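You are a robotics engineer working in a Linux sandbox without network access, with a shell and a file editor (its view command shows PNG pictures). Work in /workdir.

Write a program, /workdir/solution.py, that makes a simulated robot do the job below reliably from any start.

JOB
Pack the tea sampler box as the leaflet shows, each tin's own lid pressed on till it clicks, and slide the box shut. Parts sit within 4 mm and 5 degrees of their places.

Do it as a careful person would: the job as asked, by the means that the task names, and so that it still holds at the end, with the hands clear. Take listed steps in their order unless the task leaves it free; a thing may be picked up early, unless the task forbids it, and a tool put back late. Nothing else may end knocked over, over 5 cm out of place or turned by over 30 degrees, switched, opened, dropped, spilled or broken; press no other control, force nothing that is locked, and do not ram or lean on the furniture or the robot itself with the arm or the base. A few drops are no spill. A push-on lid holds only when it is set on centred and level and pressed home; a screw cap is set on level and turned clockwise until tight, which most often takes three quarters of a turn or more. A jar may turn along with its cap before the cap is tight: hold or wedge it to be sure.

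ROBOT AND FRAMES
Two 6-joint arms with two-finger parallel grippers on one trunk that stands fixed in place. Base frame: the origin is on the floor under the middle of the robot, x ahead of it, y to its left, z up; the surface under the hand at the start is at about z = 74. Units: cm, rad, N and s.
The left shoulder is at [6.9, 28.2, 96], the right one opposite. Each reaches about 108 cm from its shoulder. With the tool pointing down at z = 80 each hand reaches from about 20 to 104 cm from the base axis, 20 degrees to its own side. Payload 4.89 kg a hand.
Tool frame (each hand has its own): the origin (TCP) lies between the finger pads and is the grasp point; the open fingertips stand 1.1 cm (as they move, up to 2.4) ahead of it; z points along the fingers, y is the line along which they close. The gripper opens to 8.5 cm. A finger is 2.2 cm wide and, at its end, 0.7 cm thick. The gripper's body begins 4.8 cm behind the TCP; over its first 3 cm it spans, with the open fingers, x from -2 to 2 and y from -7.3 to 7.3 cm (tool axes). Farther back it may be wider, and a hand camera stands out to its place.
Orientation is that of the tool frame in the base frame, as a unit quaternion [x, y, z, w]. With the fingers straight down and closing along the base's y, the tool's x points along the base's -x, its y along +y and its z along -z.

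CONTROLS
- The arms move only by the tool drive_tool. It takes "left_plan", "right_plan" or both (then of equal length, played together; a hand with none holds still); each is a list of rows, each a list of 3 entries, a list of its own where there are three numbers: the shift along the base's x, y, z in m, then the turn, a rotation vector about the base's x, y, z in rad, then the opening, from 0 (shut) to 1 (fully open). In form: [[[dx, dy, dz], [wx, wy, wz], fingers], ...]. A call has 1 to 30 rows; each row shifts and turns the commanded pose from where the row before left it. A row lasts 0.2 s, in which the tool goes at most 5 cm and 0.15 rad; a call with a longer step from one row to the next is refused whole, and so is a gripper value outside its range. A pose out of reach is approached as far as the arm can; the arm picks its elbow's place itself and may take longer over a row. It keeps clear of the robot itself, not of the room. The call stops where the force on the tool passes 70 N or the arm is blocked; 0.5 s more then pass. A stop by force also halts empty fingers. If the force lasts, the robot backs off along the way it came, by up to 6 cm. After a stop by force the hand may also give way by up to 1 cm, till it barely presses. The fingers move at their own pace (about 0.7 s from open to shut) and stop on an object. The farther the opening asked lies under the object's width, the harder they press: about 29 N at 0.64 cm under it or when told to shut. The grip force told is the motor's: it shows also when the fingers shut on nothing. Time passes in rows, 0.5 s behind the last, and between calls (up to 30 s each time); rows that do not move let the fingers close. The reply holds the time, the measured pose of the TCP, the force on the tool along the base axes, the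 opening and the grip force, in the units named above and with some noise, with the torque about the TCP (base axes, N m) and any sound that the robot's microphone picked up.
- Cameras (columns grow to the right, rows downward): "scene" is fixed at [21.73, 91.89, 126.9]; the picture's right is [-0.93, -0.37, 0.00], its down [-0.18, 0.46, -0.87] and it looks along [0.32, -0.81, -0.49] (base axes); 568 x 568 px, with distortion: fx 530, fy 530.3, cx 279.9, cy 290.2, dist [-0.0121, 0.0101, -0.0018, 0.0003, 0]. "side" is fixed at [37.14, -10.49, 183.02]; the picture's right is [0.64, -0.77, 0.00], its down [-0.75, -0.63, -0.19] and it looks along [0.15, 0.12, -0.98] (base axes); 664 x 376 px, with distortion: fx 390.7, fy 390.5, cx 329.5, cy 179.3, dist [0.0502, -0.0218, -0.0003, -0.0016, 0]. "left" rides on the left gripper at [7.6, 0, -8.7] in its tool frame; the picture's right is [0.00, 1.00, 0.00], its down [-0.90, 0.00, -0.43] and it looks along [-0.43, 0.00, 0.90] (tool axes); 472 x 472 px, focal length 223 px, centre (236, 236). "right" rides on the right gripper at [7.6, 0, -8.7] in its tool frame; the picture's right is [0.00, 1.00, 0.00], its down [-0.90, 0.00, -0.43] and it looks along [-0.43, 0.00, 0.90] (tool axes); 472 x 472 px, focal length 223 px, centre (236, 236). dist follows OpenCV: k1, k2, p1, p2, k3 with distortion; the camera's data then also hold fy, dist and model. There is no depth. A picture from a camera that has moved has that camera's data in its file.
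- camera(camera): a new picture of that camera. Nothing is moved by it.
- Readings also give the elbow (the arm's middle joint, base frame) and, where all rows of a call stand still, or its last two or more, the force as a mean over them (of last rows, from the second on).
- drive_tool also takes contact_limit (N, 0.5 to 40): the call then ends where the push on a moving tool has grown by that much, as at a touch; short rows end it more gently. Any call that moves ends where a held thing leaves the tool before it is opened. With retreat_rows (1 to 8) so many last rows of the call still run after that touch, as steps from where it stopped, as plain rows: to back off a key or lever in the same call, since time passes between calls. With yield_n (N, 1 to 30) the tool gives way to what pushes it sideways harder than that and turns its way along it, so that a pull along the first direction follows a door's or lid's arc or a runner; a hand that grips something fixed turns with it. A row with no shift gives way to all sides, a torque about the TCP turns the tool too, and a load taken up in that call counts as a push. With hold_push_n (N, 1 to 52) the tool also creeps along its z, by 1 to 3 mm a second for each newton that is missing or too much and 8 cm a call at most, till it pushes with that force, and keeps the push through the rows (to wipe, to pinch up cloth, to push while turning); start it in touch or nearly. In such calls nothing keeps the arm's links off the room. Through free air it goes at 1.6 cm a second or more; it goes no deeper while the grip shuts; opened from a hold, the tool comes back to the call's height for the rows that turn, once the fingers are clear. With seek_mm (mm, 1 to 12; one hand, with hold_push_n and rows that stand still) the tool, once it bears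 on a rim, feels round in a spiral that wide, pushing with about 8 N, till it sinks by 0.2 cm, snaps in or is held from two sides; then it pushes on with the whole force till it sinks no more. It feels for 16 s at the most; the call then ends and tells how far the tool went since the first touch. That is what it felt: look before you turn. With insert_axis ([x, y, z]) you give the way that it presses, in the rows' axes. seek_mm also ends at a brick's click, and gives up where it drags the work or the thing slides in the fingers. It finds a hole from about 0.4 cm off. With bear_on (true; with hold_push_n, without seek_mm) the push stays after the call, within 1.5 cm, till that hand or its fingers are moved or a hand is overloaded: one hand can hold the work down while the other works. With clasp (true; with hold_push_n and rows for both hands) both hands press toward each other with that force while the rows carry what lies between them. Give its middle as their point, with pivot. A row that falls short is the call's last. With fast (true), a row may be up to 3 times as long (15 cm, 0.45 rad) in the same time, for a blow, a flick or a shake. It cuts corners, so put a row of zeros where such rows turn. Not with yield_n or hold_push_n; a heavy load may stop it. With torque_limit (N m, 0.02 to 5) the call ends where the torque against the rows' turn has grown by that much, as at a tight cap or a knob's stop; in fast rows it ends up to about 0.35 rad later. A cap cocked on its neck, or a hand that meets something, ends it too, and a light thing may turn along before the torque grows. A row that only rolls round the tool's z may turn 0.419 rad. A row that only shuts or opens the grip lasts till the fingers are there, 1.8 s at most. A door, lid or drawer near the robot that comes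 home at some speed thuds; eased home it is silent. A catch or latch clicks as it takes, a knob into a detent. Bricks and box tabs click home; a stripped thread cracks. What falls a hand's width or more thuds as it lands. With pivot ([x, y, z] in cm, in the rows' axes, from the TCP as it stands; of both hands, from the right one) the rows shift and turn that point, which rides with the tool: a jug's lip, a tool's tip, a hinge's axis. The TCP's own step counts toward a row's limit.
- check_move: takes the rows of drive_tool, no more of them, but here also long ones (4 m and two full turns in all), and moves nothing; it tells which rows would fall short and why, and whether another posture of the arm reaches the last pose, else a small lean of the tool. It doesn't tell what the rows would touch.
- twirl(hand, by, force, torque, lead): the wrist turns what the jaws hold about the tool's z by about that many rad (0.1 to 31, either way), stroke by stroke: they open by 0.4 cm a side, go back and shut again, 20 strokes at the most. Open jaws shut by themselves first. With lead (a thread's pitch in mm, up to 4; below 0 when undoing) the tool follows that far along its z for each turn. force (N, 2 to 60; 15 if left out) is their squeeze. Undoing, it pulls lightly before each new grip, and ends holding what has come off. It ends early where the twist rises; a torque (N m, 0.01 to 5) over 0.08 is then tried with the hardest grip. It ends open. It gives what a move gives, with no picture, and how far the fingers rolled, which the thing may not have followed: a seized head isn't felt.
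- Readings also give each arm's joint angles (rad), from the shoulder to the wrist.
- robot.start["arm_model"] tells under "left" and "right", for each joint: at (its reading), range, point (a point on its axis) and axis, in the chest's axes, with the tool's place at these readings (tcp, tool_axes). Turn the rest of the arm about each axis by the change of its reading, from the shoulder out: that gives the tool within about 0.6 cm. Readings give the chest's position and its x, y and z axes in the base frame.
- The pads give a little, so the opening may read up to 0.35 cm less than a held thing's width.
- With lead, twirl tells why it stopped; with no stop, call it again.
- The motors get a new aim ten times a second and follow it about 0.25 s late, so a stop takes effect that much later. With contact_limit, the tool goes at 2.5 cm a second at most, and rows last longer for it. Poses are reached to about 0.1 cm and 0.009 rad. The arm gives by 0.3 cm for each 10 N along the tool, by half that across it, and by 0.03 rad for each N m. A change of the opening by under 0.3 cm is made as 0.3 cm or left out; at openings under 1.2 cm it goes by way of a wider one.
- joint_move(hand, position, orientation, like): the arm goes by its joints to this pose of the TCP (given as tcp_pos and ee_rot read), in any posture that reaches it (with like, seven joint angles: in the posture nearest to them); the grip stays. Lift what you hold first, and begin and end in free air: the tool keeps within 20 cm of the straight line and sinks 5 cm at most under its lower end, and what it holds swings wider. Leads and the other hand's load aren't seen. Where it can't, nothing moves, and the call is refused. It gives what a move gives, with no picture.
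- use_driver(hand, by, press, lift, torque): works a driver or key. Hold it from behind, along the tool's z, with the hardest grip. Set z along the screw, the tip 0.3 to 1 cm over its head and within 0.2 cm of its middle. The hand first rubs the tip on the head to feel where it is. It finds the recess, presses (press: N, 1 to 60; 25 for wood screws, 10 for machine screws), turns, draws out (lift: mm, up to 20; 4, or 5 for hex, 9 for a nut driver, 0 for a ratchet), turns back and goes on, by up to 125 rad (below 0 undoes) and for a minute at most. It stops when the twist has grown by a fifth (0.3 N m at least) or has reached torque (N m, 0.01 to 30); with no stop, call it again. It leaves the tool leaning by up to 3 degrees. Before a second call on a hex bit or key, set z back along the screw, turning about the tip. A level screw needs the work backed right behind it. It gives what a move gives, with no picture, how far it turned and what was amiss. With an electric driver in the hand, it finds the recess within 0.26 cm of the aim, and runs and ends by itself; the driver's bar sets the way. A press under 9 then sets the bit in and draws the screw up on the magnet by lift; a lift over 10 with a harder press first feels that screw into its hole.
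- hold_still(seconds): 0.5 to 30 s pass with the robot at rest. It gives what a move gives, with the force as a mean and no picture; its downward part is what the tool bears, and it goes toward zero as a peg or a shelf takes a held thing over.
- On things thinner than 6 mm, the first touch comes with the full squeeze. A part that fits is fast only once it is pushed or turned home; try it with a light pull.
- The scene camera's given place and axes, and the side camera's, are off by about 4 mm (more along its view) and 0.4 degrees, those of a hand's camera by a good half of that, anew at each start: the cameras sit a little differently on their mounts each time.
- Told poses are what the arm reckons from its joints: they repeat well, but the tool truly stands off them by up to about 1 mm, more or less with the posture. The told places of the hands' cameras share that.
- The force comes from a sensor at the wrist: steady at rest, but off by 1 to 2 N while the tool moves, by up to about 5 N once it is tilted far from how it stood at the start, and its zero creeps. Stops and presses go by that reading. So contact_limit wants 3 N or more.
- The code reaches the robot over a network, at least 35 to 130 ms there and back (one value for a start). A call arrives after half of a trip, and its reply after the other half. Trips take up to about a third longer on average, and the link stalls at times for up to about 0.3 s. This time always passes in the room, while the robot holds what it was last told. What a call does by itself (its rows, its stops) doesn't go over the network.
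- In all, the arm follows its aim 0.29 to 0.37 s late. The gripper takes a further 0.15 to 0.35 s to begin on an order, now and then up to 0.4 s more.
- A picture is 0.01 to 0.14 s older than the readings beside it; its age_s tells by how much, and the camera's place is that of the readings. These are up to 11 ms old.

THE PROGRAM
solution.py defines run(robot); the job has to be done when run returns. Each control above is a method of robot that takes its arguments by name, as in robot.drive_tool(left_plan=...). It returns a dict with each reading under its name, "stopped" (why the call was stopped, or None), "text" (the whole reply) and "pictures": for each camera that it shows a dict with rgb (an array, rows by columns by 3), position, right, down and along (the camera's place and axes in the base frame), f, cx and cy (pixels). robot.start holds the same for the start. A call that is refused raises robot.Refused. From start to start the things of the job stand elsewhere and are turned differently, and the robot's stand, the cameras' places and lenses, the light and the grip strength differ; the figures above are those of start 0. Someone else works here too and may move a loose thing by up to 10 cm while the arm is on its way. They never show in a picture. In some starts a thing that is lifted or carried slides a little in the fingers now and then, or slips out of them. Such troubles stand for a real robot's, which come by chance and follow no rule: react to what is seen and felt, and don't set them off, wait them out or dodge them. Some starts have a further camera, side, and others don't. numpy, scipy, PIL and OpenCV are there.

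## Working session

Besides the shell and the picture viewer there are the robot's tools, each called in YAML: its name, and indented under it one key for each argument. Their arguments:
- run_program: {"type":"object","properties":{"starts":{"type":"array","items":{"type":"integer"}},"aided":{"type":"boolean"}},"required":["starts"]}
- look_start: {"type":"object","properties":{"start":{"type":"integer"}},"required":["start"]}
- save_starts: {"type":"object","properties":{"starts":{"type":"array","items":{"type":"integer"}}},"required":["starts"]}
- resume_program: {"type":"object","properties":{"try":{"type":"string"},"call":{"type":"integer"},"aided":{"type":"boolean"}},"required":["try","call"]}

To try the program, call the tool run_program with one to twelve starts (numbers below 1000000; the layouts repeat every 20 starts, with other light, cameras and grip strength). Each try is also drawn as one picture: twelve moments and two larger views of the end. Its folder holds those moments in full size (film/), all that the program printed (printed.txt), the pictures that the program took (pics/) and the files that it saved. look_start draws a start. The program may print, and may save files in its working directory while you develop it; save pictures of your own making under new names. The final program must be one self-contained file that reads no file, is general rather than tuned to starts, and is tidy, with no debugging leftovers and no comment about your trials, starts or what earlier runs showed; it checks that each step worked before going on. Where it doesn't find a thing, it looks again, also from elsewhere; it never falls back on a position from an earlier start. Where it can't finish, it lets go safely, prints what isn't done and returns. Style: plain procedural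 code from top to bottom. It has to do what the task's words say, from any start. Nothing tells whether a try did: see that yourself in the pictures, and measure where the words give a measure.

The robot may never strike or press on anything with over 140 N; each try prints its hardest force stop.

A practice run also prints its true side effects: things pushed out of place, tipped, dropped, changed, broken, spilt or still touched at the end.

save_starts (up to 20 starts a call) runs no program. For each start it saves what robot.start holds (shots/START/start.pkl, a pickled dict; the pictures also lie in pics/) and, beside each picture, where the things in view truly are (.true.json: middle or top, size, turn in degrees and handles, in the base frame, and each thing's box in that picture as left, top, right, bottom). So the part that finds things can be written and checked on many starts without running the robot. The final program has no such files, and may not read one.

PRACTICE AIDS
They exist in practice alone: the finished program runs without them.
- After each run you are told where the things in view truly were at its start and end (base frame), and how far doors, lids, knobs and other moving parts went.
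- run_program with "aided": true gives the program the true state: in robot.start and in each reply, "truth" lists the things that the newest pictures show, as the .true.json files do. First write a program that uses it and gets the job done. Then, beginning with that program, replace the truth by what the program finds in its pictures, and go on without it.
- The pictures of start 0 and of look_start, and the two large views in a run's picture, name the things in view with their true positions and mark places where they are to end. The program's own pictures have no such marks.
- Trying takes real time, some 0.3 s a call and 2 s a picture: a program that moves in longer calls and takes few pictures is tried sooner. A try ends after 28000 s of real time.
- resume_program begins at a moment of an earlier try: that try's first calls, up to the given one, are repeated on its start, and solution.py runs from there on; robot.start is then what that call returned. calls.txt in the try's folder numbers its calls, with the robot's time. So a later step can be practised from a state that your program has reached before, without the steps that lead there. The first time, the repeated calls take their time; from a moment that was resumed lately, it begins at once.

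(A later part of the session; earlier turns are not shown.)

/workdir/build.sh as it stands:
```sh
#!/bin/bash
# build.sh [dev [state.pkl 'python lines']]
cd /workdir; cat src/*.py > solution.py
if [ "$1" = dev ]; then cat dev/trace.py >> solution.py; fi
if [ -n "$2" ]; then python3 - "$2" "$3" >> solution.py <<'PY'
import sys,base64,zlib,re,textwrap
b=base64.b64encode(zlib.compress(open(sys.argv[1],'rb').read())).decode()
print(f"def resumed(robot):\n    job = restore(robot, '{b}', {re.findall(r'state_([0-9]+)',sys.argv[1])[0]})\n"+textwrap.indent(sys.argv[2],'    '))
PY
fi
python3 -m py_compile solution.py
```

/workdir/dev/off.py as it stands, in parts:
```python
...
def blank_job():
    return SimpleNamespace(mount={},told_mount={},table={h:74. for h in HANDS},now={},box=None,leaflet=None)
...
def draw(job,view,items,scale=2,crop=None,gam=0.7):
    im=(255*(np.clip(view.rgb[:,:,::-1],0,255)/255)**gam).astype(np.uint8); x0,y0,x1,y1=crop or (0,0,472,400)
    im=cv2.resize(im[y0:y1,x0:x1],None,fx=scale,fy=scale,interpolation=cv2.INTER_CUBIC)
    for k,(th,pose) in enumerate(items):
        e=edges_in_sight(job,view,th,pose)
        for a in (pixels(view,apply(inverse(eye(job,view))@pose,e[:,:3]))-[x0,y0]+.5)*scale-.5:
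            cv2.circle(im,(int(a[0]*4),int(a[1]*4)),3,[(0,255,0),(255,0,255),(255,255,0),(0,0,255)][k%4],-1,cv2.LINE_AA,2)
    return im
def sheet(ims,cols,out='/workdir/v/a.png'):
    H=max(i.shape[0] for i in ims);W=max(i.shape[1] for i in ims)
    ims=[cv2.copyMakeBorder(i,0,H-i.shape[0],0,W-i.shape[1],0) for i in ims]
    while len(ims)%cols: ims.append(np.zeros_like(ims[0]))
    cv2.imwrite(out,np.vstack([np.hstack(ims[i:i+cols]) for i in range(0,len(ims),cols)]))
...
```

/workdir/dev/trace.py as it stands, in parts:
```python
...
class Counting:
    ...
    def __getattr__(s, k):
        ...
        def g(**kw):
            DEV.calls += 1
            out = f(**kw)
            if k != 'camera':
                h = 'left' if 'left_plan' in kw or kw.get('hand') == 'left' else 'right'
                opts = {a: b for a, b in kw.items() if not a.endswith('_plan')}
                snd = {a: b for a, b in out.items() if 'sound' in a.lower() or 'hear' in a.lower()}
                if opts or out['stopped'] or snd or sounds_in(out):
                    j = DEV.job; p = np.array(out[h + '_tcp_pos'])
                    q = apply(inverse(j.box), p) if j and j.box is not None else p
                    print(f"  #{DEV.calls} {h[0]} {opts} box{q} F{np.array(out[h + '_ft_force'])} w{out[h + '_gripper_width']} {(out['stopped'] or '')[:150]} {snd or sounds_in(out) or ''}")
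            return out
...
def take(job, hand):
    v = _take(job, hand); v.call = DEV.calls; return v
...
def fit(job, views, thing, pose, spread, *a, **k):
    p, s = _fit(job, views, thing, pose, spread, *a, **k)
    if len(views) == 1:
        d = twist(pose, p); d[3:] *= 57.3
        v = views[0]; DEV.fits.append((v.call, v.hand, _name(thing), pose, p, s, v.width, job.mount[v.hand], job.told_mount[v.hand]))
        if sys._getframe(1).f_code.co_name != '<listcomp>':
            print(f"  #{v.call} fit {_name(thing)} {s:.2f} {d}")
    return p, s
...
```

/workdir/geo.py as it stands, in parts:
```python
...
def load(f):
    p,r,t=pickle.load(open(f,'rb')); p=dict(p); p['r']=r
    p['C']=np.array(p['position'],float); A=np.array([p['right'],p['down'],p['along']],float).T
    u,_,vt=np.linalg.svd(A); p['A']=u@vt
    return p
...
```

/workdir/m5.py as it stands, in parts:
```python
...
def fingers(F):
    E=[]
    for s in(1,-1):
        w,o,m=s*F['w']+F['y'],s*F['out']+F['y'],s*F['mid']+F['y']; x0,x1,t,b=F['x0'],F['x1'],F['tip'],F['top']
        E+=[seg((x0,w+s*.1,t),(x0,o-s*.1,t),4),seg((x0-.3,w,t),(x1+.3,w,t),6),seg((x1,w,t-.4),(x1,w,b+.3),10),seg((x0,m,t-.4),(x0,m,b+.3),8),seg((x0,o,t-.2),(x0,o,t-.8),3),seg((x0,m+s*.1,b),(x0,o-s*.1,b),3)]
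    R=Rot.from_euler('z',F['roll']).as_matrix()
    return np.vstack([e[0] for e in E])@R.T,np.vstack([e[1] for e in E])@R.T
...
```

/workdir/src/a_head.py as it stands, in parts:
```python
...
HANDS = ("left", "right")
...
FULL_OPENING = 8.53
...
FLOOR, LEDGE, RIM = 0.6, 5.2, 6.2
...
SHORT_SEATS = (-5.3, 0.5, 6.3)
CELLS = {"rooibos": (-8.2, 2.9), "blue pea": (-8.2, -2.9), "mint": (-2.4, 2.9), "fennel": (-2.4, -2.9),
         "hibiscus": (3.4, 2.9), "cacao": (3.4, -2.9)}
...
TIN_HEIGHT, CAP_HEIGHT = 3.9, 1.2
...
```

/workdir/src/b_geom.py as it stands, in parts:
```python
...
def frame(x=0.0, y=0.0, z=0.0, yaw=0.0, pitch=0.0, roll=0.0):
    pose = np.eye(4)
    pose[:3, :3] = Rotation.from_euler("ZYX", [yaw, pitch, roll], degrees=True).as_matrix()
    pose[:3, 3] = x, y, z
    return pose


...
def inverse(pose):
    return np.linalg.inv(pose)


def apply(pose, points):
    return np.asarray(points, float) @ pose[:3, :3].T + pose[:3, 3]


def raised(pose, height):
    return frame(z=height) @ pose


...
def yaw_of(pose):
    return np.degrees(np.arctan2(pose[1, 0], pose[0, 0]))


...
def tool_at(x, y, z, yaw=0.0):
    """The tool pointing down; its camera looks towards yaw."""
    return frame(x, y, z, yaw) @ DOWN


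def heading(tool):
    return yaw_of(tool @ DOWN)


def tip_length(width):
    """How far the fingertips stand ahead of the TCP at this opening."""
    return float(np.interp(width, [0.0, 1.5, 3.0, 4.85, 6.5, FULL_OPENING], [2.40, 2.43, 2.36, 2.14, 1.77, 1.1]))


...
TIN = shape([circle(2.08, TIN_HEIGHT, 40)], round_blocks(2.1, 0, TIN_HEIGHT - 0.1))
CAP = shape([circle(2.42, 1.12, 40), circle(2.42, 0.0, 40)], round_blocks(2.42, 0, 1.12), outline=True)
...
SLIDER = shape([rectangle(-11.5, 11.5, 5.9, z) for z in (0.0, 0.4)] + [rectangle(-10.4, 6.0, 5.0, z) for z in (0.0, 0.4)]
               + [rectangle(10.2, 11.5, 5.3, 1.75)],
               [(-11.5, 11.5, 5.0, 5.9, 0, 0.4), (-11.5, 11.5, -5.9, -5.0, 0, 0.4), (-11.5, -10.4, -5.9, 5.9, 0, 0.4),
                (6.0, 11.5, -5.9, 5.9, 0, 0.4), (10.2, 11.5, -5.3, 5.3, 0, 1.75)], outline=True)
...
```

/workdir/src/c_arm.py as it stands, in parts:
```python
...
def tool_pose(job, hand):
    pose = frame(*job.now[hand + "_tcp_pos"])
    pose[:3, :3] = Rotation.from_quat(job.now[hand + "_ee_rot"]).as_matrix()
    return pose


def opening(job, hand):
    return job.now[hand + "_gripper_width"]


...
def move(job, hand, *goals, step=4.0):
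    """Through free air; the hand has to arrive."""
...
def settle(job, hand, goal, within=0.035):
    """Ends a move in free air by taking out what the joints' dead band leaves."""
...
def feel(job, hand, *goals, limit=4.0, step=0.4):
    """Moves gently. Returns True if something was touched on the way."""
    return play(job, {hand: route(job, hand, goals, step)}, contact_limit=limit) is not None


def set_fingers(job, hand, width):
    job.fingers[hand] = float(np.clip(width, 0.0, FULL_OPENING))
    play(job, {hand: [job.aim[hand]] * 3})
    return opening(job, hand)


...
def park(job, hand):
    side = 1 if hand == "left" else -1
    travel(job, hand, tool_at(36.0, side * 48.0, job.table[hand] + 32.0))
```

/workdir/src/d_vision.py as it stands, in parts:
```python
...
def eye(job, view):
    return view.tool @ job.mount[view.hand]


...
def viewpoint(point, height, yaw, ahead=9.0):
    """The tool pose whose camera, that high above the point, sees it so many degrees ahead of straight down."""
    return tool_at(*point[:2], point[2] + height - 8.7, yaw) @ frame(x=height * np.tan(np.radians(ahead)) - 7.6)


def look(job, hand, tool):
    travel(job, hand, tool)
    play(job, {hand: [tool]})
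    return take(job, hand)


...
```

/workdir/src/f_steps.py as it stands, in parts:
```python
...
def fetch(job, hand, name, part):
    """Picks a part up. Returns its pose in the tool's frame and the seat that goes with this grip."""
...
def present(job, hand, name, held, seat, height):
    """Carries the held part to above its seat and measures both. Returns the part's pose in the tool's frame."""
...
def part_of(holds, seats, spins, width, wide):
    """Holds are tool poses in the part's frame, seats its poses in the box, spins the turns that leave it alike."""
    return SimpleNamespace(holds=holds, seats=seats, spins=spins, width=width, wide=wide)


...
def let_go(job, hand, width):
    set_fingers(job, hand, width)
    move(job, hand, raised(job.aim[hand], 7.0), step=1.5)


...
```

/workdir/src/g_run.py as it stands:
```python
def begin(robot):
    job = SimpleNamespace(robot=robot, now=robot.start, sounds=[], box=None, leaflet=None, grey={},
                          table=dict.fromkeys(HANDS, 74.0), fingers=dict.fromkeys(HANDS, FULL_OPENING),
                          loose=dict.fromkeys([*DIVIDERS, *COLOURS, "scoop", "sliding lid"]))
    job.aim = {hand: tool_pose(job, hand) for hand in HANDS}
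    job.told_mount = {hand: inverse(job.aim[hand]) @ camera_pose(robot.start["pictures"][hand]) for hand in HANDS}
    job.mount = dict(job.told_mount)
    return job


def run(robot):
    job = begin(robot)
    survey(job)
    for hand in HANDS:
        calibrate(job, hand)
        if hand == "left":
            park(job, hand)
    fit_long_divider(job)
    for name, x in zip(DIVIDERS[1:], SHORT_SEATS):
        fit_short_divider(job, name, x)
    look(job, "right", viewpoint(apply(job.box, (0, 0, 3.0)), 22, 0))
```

View /workdir/runs/009_start0/film.png

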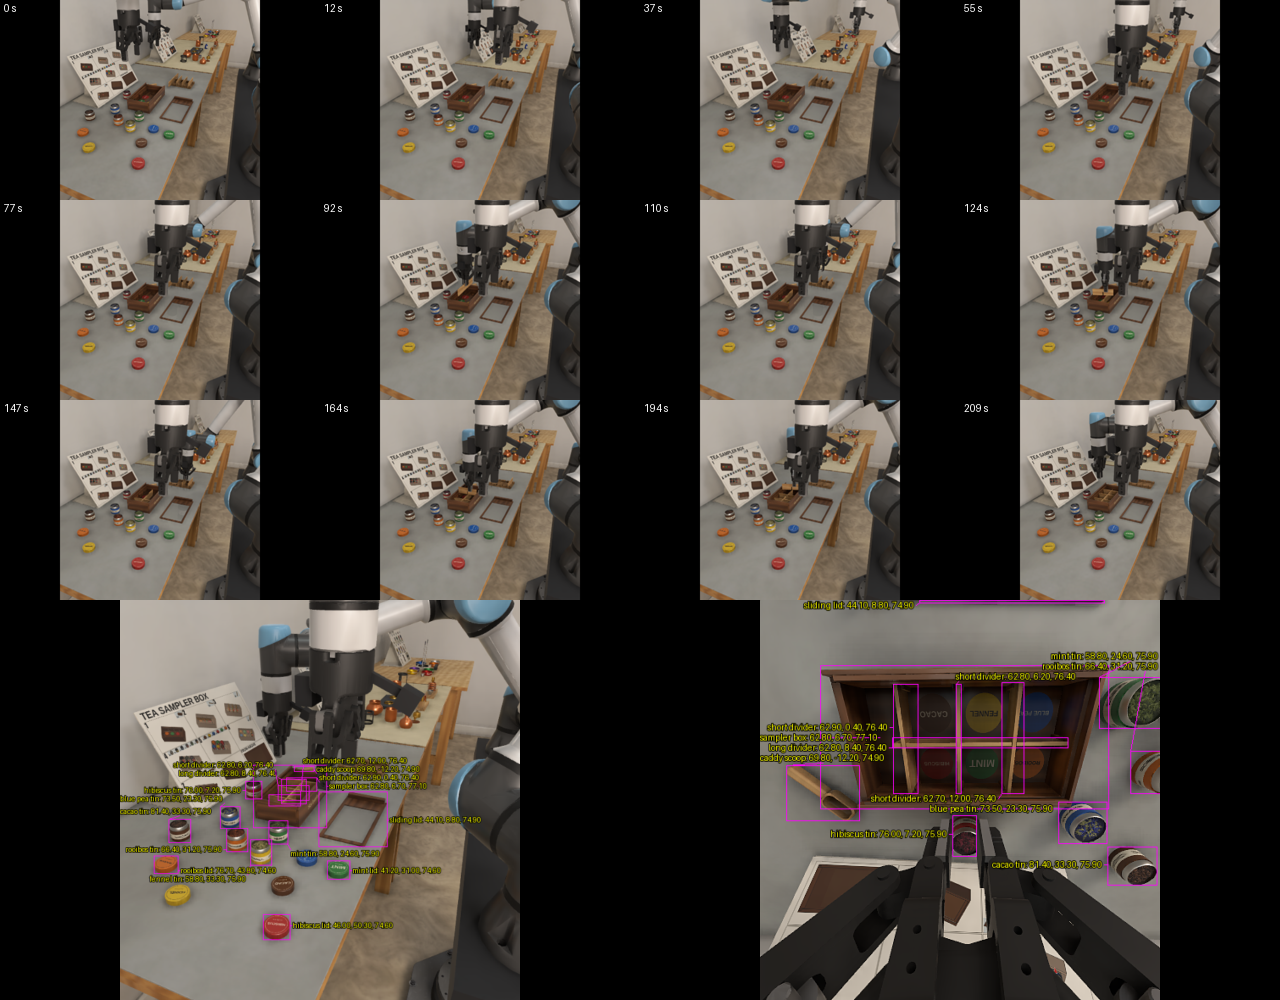

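```bash
cd /workdir && cat >> src/f_steps.py <<'EOF'
def round_part(flavour, top, depth, width, lift):
    """Fingers reach into a corner cell only slantwise and set off towards the middle of the box."""
    x, y = CELLS[flavour]
    z, spins = top - depth + tip_length(width), range(0, 360, 15)
    if x > SHORT_SEATS[0]:
        return part_of([tool_at(0, 0, z)], [frame(x, y, lift, yaw) for yaw in (90, -90)], spins, width, width + 1.4)
    return part_of([tool_at(0.75, 0, z, yaw) for yaw in (0, 180)], [frame(x + 0.1, y, lift, -47 * np.sign(y))],
                   spins, width, width + 1.4)


def pack_tin(job, flavour):
    hand, name = "left", flavour + " tin"
    held, seat = fetch(job, hand, name, round_part(flavour, TIN_HEIGHT, 0.75, 4.35, FLOOR))
    held = present(job, hand, name, held, seat, 9.0)
    goal = job.box @ seat @ inverse(held)
    move(job, hand, raised(goal, 6.2))
    feel(job, hand, raised(goal, 0.55), limit=4.0)
    let_go(job, hand, opening(job, hand) + 0.5)


def pack_cap(job, flavour):
    hand, name = "left", flavour + " cap"
    held, seat = fetch(job, hand, name, round_part(flavour, CAP_HEIGHT, 0.65, 4.85, FLOOR + TIN_HEIGHT - 0.9))
    held = present(job, hand, name, held, seat, 9.0)
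    view = take(job, hand)
    tin, support = fit(job, [view], TIN, job.box @ frame(z=FLOOR - seat[2, 3]) @ seat, [0.3, 0.3, 0, 0, 0, 0], (5, 3, 1.5),
                       [(view.tool @ held, CAP.blocks)])
    cap = raised(tin, TIN_HEIGHT - 0.9)
    goal = cap @ inverse(held)
    settle(job, hand, raised(goal, 1.8))
    feel(job, hand, raised(goal, 0.15), limit=4.0, step=0.2)
    set_fingers(job, hand, opening(job, hand) + 0.45)
    move(job, hand, raised(job.aim[hand], 4.0), step=1.5)
    view = take(job, hand)
    fit(job, [view], CAP, cap, [0.3, 0.3, 0.3, 0, 0, 0], (5, 3, 1.5))
    press = tool_at(*cap[:3, 3], heading(job.aim[hand]))
    set_fingers(job, hand, 0.0)
    move(job, hand, raised(press, CAP_HEIGHT + 2.4 + 1.2))
    feel(job, hand, raised(press, CAP_HEIGHT + 2.4 - 0.5), limit=4.0, step=0.2)
    feel(job, hand, raised(press, CAP_HEIGHT + 2.4 - 2.0), limit=35.0, step=0.2)
    feel(job, hand, raised(press, CAP_HEIGHT + 2.4 - 0.8), limit=4.0, step=0.2)
    job.fingers[hand] = 6.0
    move(job, hand, raised(job.aim[hand], 2.0), raised(job.aim[hand], 7.0), step=1.5)
    view = take(job, hand)
    fit(job, [view], CAP, cap, [0.3, 0.3, 0.3, 0, 0, 0], (5, 3, 1.5))


def pack_scoop(job):
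    hand, name = "right", "scoop"
    part = part_of([tool_at(2.55, -1.15, 1.2 + tip_length(0.3), yaw) for yaw in (0, 180)], [frame(9.3, 0, FLOOR, -90)],
                   [0], 0.35, 1.8)
    held, seat = fetch(job, hand, name, part)
    held = present(job, hand, name, held, seat, 8.0)
    goal = job.box @ seat @ inverse(held)
    settle(job, hand, raised(goal, 6.0))
    feel(job, hand, raised(goal, 0.03), limit=4.0)
    let_go(job, hand, opening(job, hand) + 0.4)


def slide_lid(job):
    name = "sliding lid"
    hand = "left" if (job.box @ frame(30.0))[1, 3] > 10 else "right"
    other = HANDS[hand == "left"]
    part = part_of([tool_at(10.85, 0, 0.55 + tip_length(1.3), yaw) for yaw in (90, -90)], [frame(22.8, 0, LEDGE)], [0], 1.3, 3.2)
    held, seat = fetch(job, hand, name, part)
    held = present(job, hand, name, held, seat, 4.0)
    job.fingers[other] = FULL_OPENING
    view = look(job, other, viewpoint(apply(job.box, (11, 0, 6.0)), 18, yaw_of(job.box), 35))
    fit(job, [view], SLIDER, tool_pose(job, hand) @ held, [0.05, 0.3, 0.3, 0.0, 0.03, 0.01], (7, 5, 3, 1.5))

    def at(nose, height, dip):
        return job.box @ frame(nose, 0, LEDGE + height, pitch=-dip) @ frame(11.5) @ inverse(held)

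    move(job, hand, at(11.3, 2.0, 1.5), step=1.0)
    feel(job, hand, at(11.3, -0.1, 1.5), step=0.3)
    take(job, other)
    feel(job, hand, at(9.5, -0.1, 1.5), step=0.3)
    take(job, other)
    feel(job, hand, at(7.0, 0.05, 0), step=0.3)
    park(job, other)
    feel(job, hand, at(-11.6, 0.05, 0), limit=8.0, step=0.5)
    let_go(job, hand, 2.2)


EOF
python3 - <<'EOF'
p='/workdir/src/g_run.py'; s=open(p).read()
i=s.index('    look(job, "right", viewpoint')
s=s[:i]+'''    park(job, "right")
    for flavour in CELLS:
        pack_tin(job, flavour)
    for flavour in CELLS:
        pack_cap(job, flavour)
    park(job, "left")
    pack_scoop(job)
    slide_lid(job)
    look(job, "right", viewpoint(apply(job.box, (0, 0, 3.0)), 22, 0))
'''
open(p,'w').write(s)
p='/workdir/dev/trace.py'; s=open(p).read()
s=s.replace("if sys._getframe(1).f_code.co_name != '<listcomp>':","if sys._getframe(1).f_code.co_name not in ('<listcomp>', 'spot', 'best_fit'):")
s=s.replace("{(out['stopped'] or '')[:150]}","{(out['stopped'] or '').replace('the force on the tool changed by as much as was asked', 'TOUCH').split('; the commanded')[0][:200]}")
open(p,'w').write(s)
EOF
./build.sh dev
cat > dev/show.py <<'EOF'
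# show.py run call[,call...] [scale] : pictures with the fitted shapes
exec(open('/workdir/dev/off.py').read())
d=glob.glob(f'/workdir/runs/{sys.argv[1]}*')[0]; F=pickle.load(open(d+'/fits.pkl','rb')) if os.path.exists(d+'/fits.pkl') else []
sc=float(sys.argv[3]) if len(sys.argv)>3 else 1.5
crop=tuple(map(int,sys.argv[4].split(','))) if len(sys.argv)>4 else (66,40,406,380)
ims=[]
for c in map(int,sys.argv[2].split(',')):
    f=(glob.glob(f'{d}/pics/{c:03d}_*.png') or glob.glob(f'{d}/pics/{c}_*.png'))[0]; h=f[:-4].split('_')[-1]; p=json.load(open(f[:-4]+'.json')); p['rgb']=cv2.imread(f)[:,:,::-1]
    L=[x for x in F if x[0]==c]; best={}
    for x in L:
        if x[2] in globals() and (x[2] not in best or x[5]>best[x[2]][5]): best[x[2]]=x
    job=blank_job(); job.told_mount[h]=L[0][8] if L else np.eye(4); job.mount[h]=L[0][7] if L else np.eye(4); job.now={h+'_gripper_width':L[0][6] if L else 8}
    job.robot=SimpleNamespace(camera=lambda camera:{'pictures':{h:p}}); v=take(job,h); v.rgb=p['rgb'].astype(np.float32)
    im=draw(job,v,[(globals()[k],x[4]) for k,x in best.items()],sc,crop); cv2.putText(im,str(c),(4,16),0,.55,(0,0,255),2); ims.append(im)
sheet(ims,min(len(ims),int(os.environ.get('COLS',3))))
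EOF
```

```text
(no output)
```

run_program:
  starts: [0]

```text
start 0: the program ran to its end; ended at 467 s after 308 calls; force stops 0; side effects: none; picture: runs/010_start0/film.png
truly, at the start (base frame, cm): sampler box middle [62.8, 6.7, 77.1], turned -89.0 degrees; long divider middle [57.3, -24.5, 76.4], turned -92.0 degrees; short divider middle [45.3, -23.9, 76.4], turned -92.0 degrees; short divider middle [49.3, -24.1, 76.4], turned -92.0 degrees; short divider middle [53.3, -24.2, 76.4], turned -92.0 degrees; rooibos tin middle [66.4, 31.2, 75.9], turned -167.0 degrees; mint tin middle [58.8, 24.6, 75.9], turned 95.0 degrees; hibiscus tin middle [76.0, 7.2, 75.9], turned 117.0 degrees; blue pea tin middle [73.5, 23.3, 75.9], turned -38.0 degrees; fennel tin middle [58.8, 33.3, 75.9], turned -58.0 degrees; cacao tin middle [81.4, 33.3, 75.9], turned -127.0 degrees; caddy scoop middle [69.8, -12.2, 74.9], turned 135.0 degrees; sliding lid middle [44.1, 8.8, 74.9], turned -90.0 degrees; rooibos lid middle [76.7, 43.8, 74.6], turned 2.0 degrees; mint lid middle [41.2, 31.0, 74.6], turned 12.0 degrees; hibiscus lid middle [46.0, 50.3, 74.6], turned 15.0 degrees
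truly, at the end (base frame, cm): sampler box middle [62.8, 6.7, 77.1], turned -89.0 degrees; long divider middle [62.8, 8.4, 76.4], turned -89.0 degrees; short divider middle [62.9, 0.4, 76.4], turned -179.0 degrees; short divider middle [62.8, 6.2, 76.4], turned -179.0 degrees; short divider middle [62.8, 12.1, 76.4], turned -179.0 degrees; rooibos tin middle [65.7, 14.7, 76.5], turned -109.0 degrees; mint tin middle [65.6, 9.2, 76.5], turned 111.0 degrees; hibiscus tin middle [65.8, 3.4, 76.5], turned 149.0 degrees; blue pea tin middle [60.0, 14.9, 76.5], turned -68.0 degrees; fennel tin middle [59.9, 9.1, 76.5], turned -44.0 degrees; cacao tin middle [60.3, 3.3, 76.5], turned -126.0 degrees; caddy scoop middle [69.8, -12.2, 74.9], turned 135.0 degrees; sliding lid middle [44.1, 8.8, 74.9], turned -90.0 degrees; rooibos lid middle [65.7, 14.7, 78.2], turned 46.0 degrees; mint lid middle [65.8, 7.9, 79.0], turned 27.0 degrees; hibiscus lid middle [46.0, 50.3, 74.6], turned 15.0 degrees
d': 'snap'}
  #272 l {'contact_limit': 4.0} box[-8.1   3.03  7.23] F[ 0.1 -1.2  0.6] w0.0 stopped in row 3 (left hand): TOUCH 
  #274 fit CAP 0.92 [-0.08  0.14 -0.27  0.    0.   -0.  ]
#274 t=417 pack_cap ['blue pea']
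  #276 spot ['left', 'blue pea cap'] 0.92 [ 0.07 -0.19  0.    0.    0.   -0.  ]
  #279 l {'contact_limit': 5.0} box[-23.15 -12.62   2.65] F[-0.3 -0.7  0.4] w6.25  
  #280 fingers 4.15 -> 4.85 grip 28.3
  #283 fit FILLED_BOX 0.98 [ 0.    0.09  0.    0.    0.   -0.18]
  #283 fit CAP 0.89 [ 0.01 -0.   -0.01 -0.   -0.29 -0.  ]
  #284 fit TIN 1.00 [-0.   0.1  0.   0.   0.   0. ]
  #288 l {'contact_limit': 4.0} box[-7.62 -2.22  6.37] F[ 0.  -0.6  0.1] w4.85  
  #289 fingers 5.30 -> 5.28 grip 0.0
  #291 fit CAP 0.71 [ 0.17  0.01 -0.21  0.    0.    0.  ]
  #292 fingers 0.00 -> 0.0 grip 23.6
  #294 l {'contact_limit': 4.0} box[-8.16 -2.8   7.35] F[-0.1 -0.6  1.8] w0.0 stopped in row 8 (left hand): TOUCH 
  #295 l {'contact_limit': 35.0} box[-8.14 -2.69  7.23] F[-1.3 -0.9  4.9] w0.0 stopped in row 11 (left hand): TOUCH {'heard': 'snap'}
  #296 l {'contact_limit': 4.0} box[-8.15 -2.71  7.24] F[ 0.  -1.1  1.8] w0.0 stopped in row 3 (left hand): TOUCH 
  #298 fit CAP 0.62 [ 0.26  0.06 -0.4   0.    0.    0.  ]
#298 t=451 pack_cap ['mint']
  #300 spot ['left', 'mint cap'] 0.92 [ 0.2   0.01  0.    0.    0.   -0.  ]
  #306 l {'contact_limit': 5.0} box[-24.62 -21.32   2.68] F[-0.1 -0.4  0.4] w6.28  
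  #307 fingers 4.15 -> 4.75 grip 22.7
  #308 l {} box[-2.39  2.91 15.28] F[-0.4 -0.1  0.1] w3.95 stopped in row 18 (left hand): the held thing left the tool 
1]
                                                                                                                           ~^^^^^^^^^^^^^^
  File "solution.py", line 827, in pack_cap
    held = present(job, hand, name, held, seat, 9.0)
  File "solution.py", line 746, in present
    travel(job, hand, raised(job.box @ seat @ inverse(held), height), apply(held, thing.edges[:, :3]), step=3.0)
    ~~~~~~^^^^^^^^^^^^^^^^^^^^^^^^^^^^^^^^^^^^^^^^^^^^^^^^^^^^^^^^^^^^^^^^^^^^^^^^^^^^^^^^^^^^^^^^^^^^^^^^^^^^^^
  File "solution.py", line 352, in travel
    move(job, hand, start, end, goal, step=step)
    ~~~~^^^^^^^^^^^^^^^^^^^^^^^^^^^^^^^^^^^^^^^^
  File "solution.py", line 300, in move
    raise Trouble(f"the {hand} hand was stopped: {stopped}")
<run_path>.Trouble: the left hand was stopped: stopped in row 18 (left hand): the held thing left the tool; the commanded pose is now the measured one

calls 308 clock 467.3
```

```bash
cd /workdir && sed -n '/pack_tin/,/pack_cap ..blue/p' runs/010_start0/printed.txt | cut -c1-130; python3 dev/show.py 010 276,283,284,291,298,300
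```

```text
#133 t=204 pack_tin ['rooibos']
  #135 spot ['left', 'rooibos tin'] 0.60 None
#136 t=208 survey []
  box [62.78  6.7  74.  ] -89.2 {'rooibos tin': [66.0, 31.0], 'blue pea tin': [74.0, 24.0], 'mint tin': [59.0, 24.0], 'fennel tin'
  #164 spot ['left', 'rooibos tin'] 0.68 [ 0.   -0.15  0.    0.    0.    0.  ]
  #170 l {'contact_limit': 5.0} box[-24.64   3.42   5.34] F[-0.2 -0.7  0.6] w5.72  
  #171 fingers 3.65 -> 4.25 grip 23.2
  #174 fit FILLED_BOX 0.96 [ 0.05 -0.03  0.    0.    0.    0.07]
  #174 fit TIN 0.52 [ 0.1   0.02 -0.11 -0.01 -1.24 -0.  ]
  #176 l {'contact_limit': 4.0} box[-7.71  2.41  6.44] F[-0.2 -0.5  0. ] w4.25  
  #177 fingers 4.75 -> 4.72 grip 0.0
#178 t=266 pack_tin ['blue pea']
  #180 spot ['left', 'blue pea tin'] 0.62 [ 0.1  -0.03  0.    0.    0.   -0.  ]
  #184 l {'contact_limit': 5.0} box[-16.51  11.91   5.28] F[ 0.2 -0.4  0.5] w5.72  
  #185 fingers 3.65 -> 4.25 grip 22.7
  #188 fit FILLED_BOX 0.97 [0.03 0.01 0.   0.   0.   0.13]
  #188 fit TIN 0.81 [ 0.1   0.02 -0.14 -0.01  1.28  0.  ]
  #190 l {'contact_limit': 4.0} box[-7.63 -2.23  6.43] F[ 0.  -0.2  0.6] w4.25 stopped in row 15 (left hand): TOUCH 
  #191 fingers 4.75 -> 4.75 grip 0.0
#192 t=289 pack_tin ['mint']
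  #194 spot ['left', 'mint tin'] 0.85 [-0.04  0.03  0.    0.    0.   -0.  ]
  #197 l {'contact_limit': 5.0} box[-17.94  -3.49   5.32] F[-0.3 -0.5  0.2] w5.75  
  #198 fingers 3.65 -> 4.28 grip 22.5
  #201 fit FILLED_BOX 0.97 [-0.03 -0.01  0.    0.    0.   -0.04]
  #201 fit TIN 0.70 [-0.09 -0.01 -0.11  0.    1.12 -0.  ]
  #203 l {'contact_limit': 4.0} box[-2.42  2.96  6.44] F[-0.1 -0.5  0. ] w4.28  
  #204 fingers 4.78 -> 4.72 grip 0.2
#205 t=310 pack_tin ['fennel']
  #207 spot ['left', 'fennel tin'] 0.62 [-0.16  0.31  0.    0.    0.   -0.  ]
  #209 l {'contact_limit': 5.0} box[-26.73  -3.34   5.24] F[-0.3 -0.5  0.2] w5.72  
  #210 fingers 3.65 -> 4.25 grip 21.7
  #213 fit FILLED_BOX 0.87 [ 0.03  0.05  0.    0.    0.   -0.08]
  #213 fit TIN 0.65 [-0.11 -0.02 -0.19  0.01  2.56 -0.  ]
  #215 l {'contact_limit': 4.0} box[-2.4  -2.81  6.31] F[-0.4 -0.7 -0.3] w4.25  
  #216 fingers 4.75 -> 4.75 grip 0.6
#217 t=330 pack_tin ['hibiscus']
  #219 spot ['left', 'hibiscus tin'] 0.75 [ 0.03 -0.15  0.    0.    0.    0.  ]
  #225 l {'contact_limit': 5.0} box[-0.55 13.18  5.23] F[-0.3 -0.4  0.6] w5.72  
  #226 fingers 3.65 -> 4.28 grip 22.4
  #229 fit FILLED_BOX 0.99 [-0.02 -0.06  0.    0.    0.    0.07]
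  #229 fit TIN 0.83 [ 0.04 -0.03 -0.17  0.01  2.71 -0.  ]
  #231 l {'contact_limit': 4.0} box[3.4  2.91 6.23] F[-0.1 -0.5  0.1] w4.28  
  #232 fingers 4.78 -> 4.75 grip 0.3
#233 t=354 pack_tin ['cacao']
  #235 spot ['left', 'cacao tin'] 0.68 [-0.41 -0.28  0.    0.    0.    0.  ]
  #237 l {'contact_limit': 5.0} box[-26.26  18.8    5.26] F[-0.4 -0.7  0.1] w5.72  
  #238 fingers 3.65 -> 4.28 grip 22.7
  #241 fit FILLED_BOX 0.89 [-0.01  0.02  0.    0.    0.   -0.08]
  #241 fit TIN 0.57 [-0.04  0.01  0.1  -0.   -1.76 -0.  ]
  #243 l {'contact_limit': 4.0} box[ 3.43 -2.86  6.25] F[-0.3 -0.7  0.8] w4.28  
  #244 fingers 4.78 -> 4.75 grip 0.0
#245 t=377 pack_cap ['rooibos']
  #247 spot ['left', 'rooibos cap'] 0.79 [-0.21 -0.24  0.    0.    0.    0.  ]
  #253 l {'contact_limit': 5.0} box[-36.85  13.75   2.56] F[ 0.  -0.6  0.2] w6.25  
  #254 fingers 4.15 -> 4.8 grip 22.4
  #257 fit FILLED_BOX 0.96 [ 0.01 -0.03  0.    0.    0.    0.  ]
  #257 fit CAP 1.00 [-0.07 -0.   -0.07  0.   -0.04 -0.  ]
  #258 fit TIN 0.74 [-0.03  0.03  0.    0.    0.   -0.  ]
  #264 l {'contact_limit': 4.0} box[-7.53  2.39  6.87] F[ 0.  -0.3 -0.3] w4.8 stopped in row 8 (left hand): TOUCH 
  #265 fingers 5.25 -> 5.28 grip 0.0
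  #267 fit CAP 0.96 [-0.06  0.05 -0.06  0.    0.   -0.  ]
  #268 fingers 0.00 -> 0.0 grip 22.9
  #270 l {'contact_limit': 4.0} box[-8.1   2.93  7.37] F[ 0.  -0.6  1. ] w0.0 stopped in row 8 (left hand): TOUCH 
  #271 l {'contact_limit': 35.0} box[-8.08  3.03  7.22] F[-1.6 -0.3  3.7] w0.0 stopped in row 11 (left hand): TOUCH {'heard': 'sna
  #272 l {'contact_limit': 4.0} box[-8.1   3.03  7.23] F[ 0.1 -1.2  0.6] w0.0 stopped in row 3 (left hand): TOUCH 
  #274 fit CAP 0.92 [-0.08  0.14 -0.27  0.    0.   -0.  ]
#274 t=417 pack_cap ['blue pea']Traceback (most recent call last):
  File "/workdir/dev/show.py", line 8, in <module>
    f=(glob.glob(f'{d}/pics/{c:03d}_*.png') or glob.glob(f'{d}/pics/{c}_*.png'))[0]; h=f[:-4].split('_')[-1]; p=json.load(open(f[:-4]+'.json')); p['rgb']=cv2.imread(f)[:,:,::-1]
      ~~~~~~~~~~~~~~~~~~~~~~~~~~~~~~~~~~~~~~~~~~~~~~~~~~~~~~~~~~~~~~~~~~~~~~~~~~^^^
IndexError: list index out of range
```

View /workdir/v/a.png

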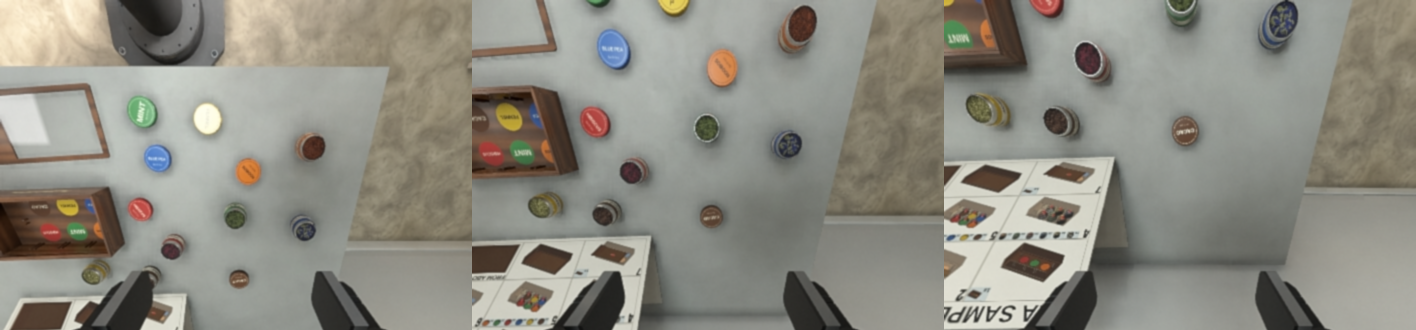

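```bash
cd /workdir && ls runs/010_start0/pics | tr '\n' ' ' | cut -c1-1500; ls runs/010_start0; tail -5 runs/010_start0/calls.txt
```

```text
000_left.json 000_left.png 000_right.json 000_right.png 000_scene.json 000_scene.png 000_side.json 000_side.png 003_left.json 003_left.png 007_left.json 007_left.png 010_left.json 010_left.png 014_left.json 014_left.png 018_right.json 018_right.png 022_right.json 022_right.png 025_right.json 025_right.png 029_right.json 029_right.png 034_left.json 034_left.png 037_left.json 037_left.png 041_left.json 041_left.png 044_left.json 044_left.png 049_right.json 049_right.png 053_right.json 053_right.png 057_right.json 057_right.png 060_right.json 060_right.png 063_right.json 063_right.png 076_right.json 076_right.png 087_right.json 087_right.png 096_right.json 096_right.png 108_right.json 108_right.png 121_right.json 121_right.png 131_right.json 131_right.png 144_right.json 144_right.png 160_left.json 160_left.png 164_left.json 164_left.png 167_left.json 167_left.png 171_left.json 171_left.png 174_left.json 174_left.png 178_right.json 178_right.png 182_right.json 182_right.png 185_right.json 185_right.png 188_right.json 188_right.png 192_left.json 192_left.png 203_left.json 203_left.png 209_left.json 209_left.png 218_left.json 218_left.png 225_left.json 225_left.png 233_left.json 233_left.png 239_left.json 239_left.png 246_left.json 246_left.png 252_left.json 252_left.png 263_left.json 263_left.png 270_left.json 270_left.png 276_left.json 276_left.png 283_left.json 283_left.png 294_left.json 294_left.png 295_left.json 295_left.png 304_left.json 304_left.png 312_left.json 312_left.pn
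calls.txt
film
film.png
fits.pkl
pics
printed.txt
solution.py
state_0.pkl
state_108.pkl
state_133.pkl
state_136.pkl
state_178.pkl
state_192.pkl
state_205.pkl
state_217.pkl
state_233.pkl
state_245.pkl
state_26.pkl
state_274.pkl
state_298.pkl
state_39.pkl
state_51.pkl
state_71.pkl
state_88.pkl
304 458.2 s drive_tool
305 459.1 s drive_tool
306 461.0 s drive_tool
307 462.9 s drive_tool
308 467.3 s drive_tool
```

```bash
cd /workdir && python3 - <<'EOF'
p='dev/show.py'; s=open(p).read()
s=s.replace("ims=[]\n","ims=[]\ncams=[int(l.split()[0]) for l in open(d+'/calls.txt') if l.strip().endswith('camera')]\nfiles=sorted((f for f in glob.glob(d+'/pics/*.png') if not os.path.basename(f).startswith('000')),key=lambda f:int(os.path.basename(f).split('_')[0]))\nPIC=dict(zip(cams[::-1],files[::-1]))\n")
s=s.replace("f=(glob.glob(f'{d}/pics/{c:03d}_*.png') or glob.glob(f'{d}/pics/{c}_*.png'))[0]","f=PIC[c]")
open(p,'w').write(s)
EOF
python3 dev/show.py 010 135,235,241,284,298,300 2.6 126,130,346,370
```

```text
(no output)
```

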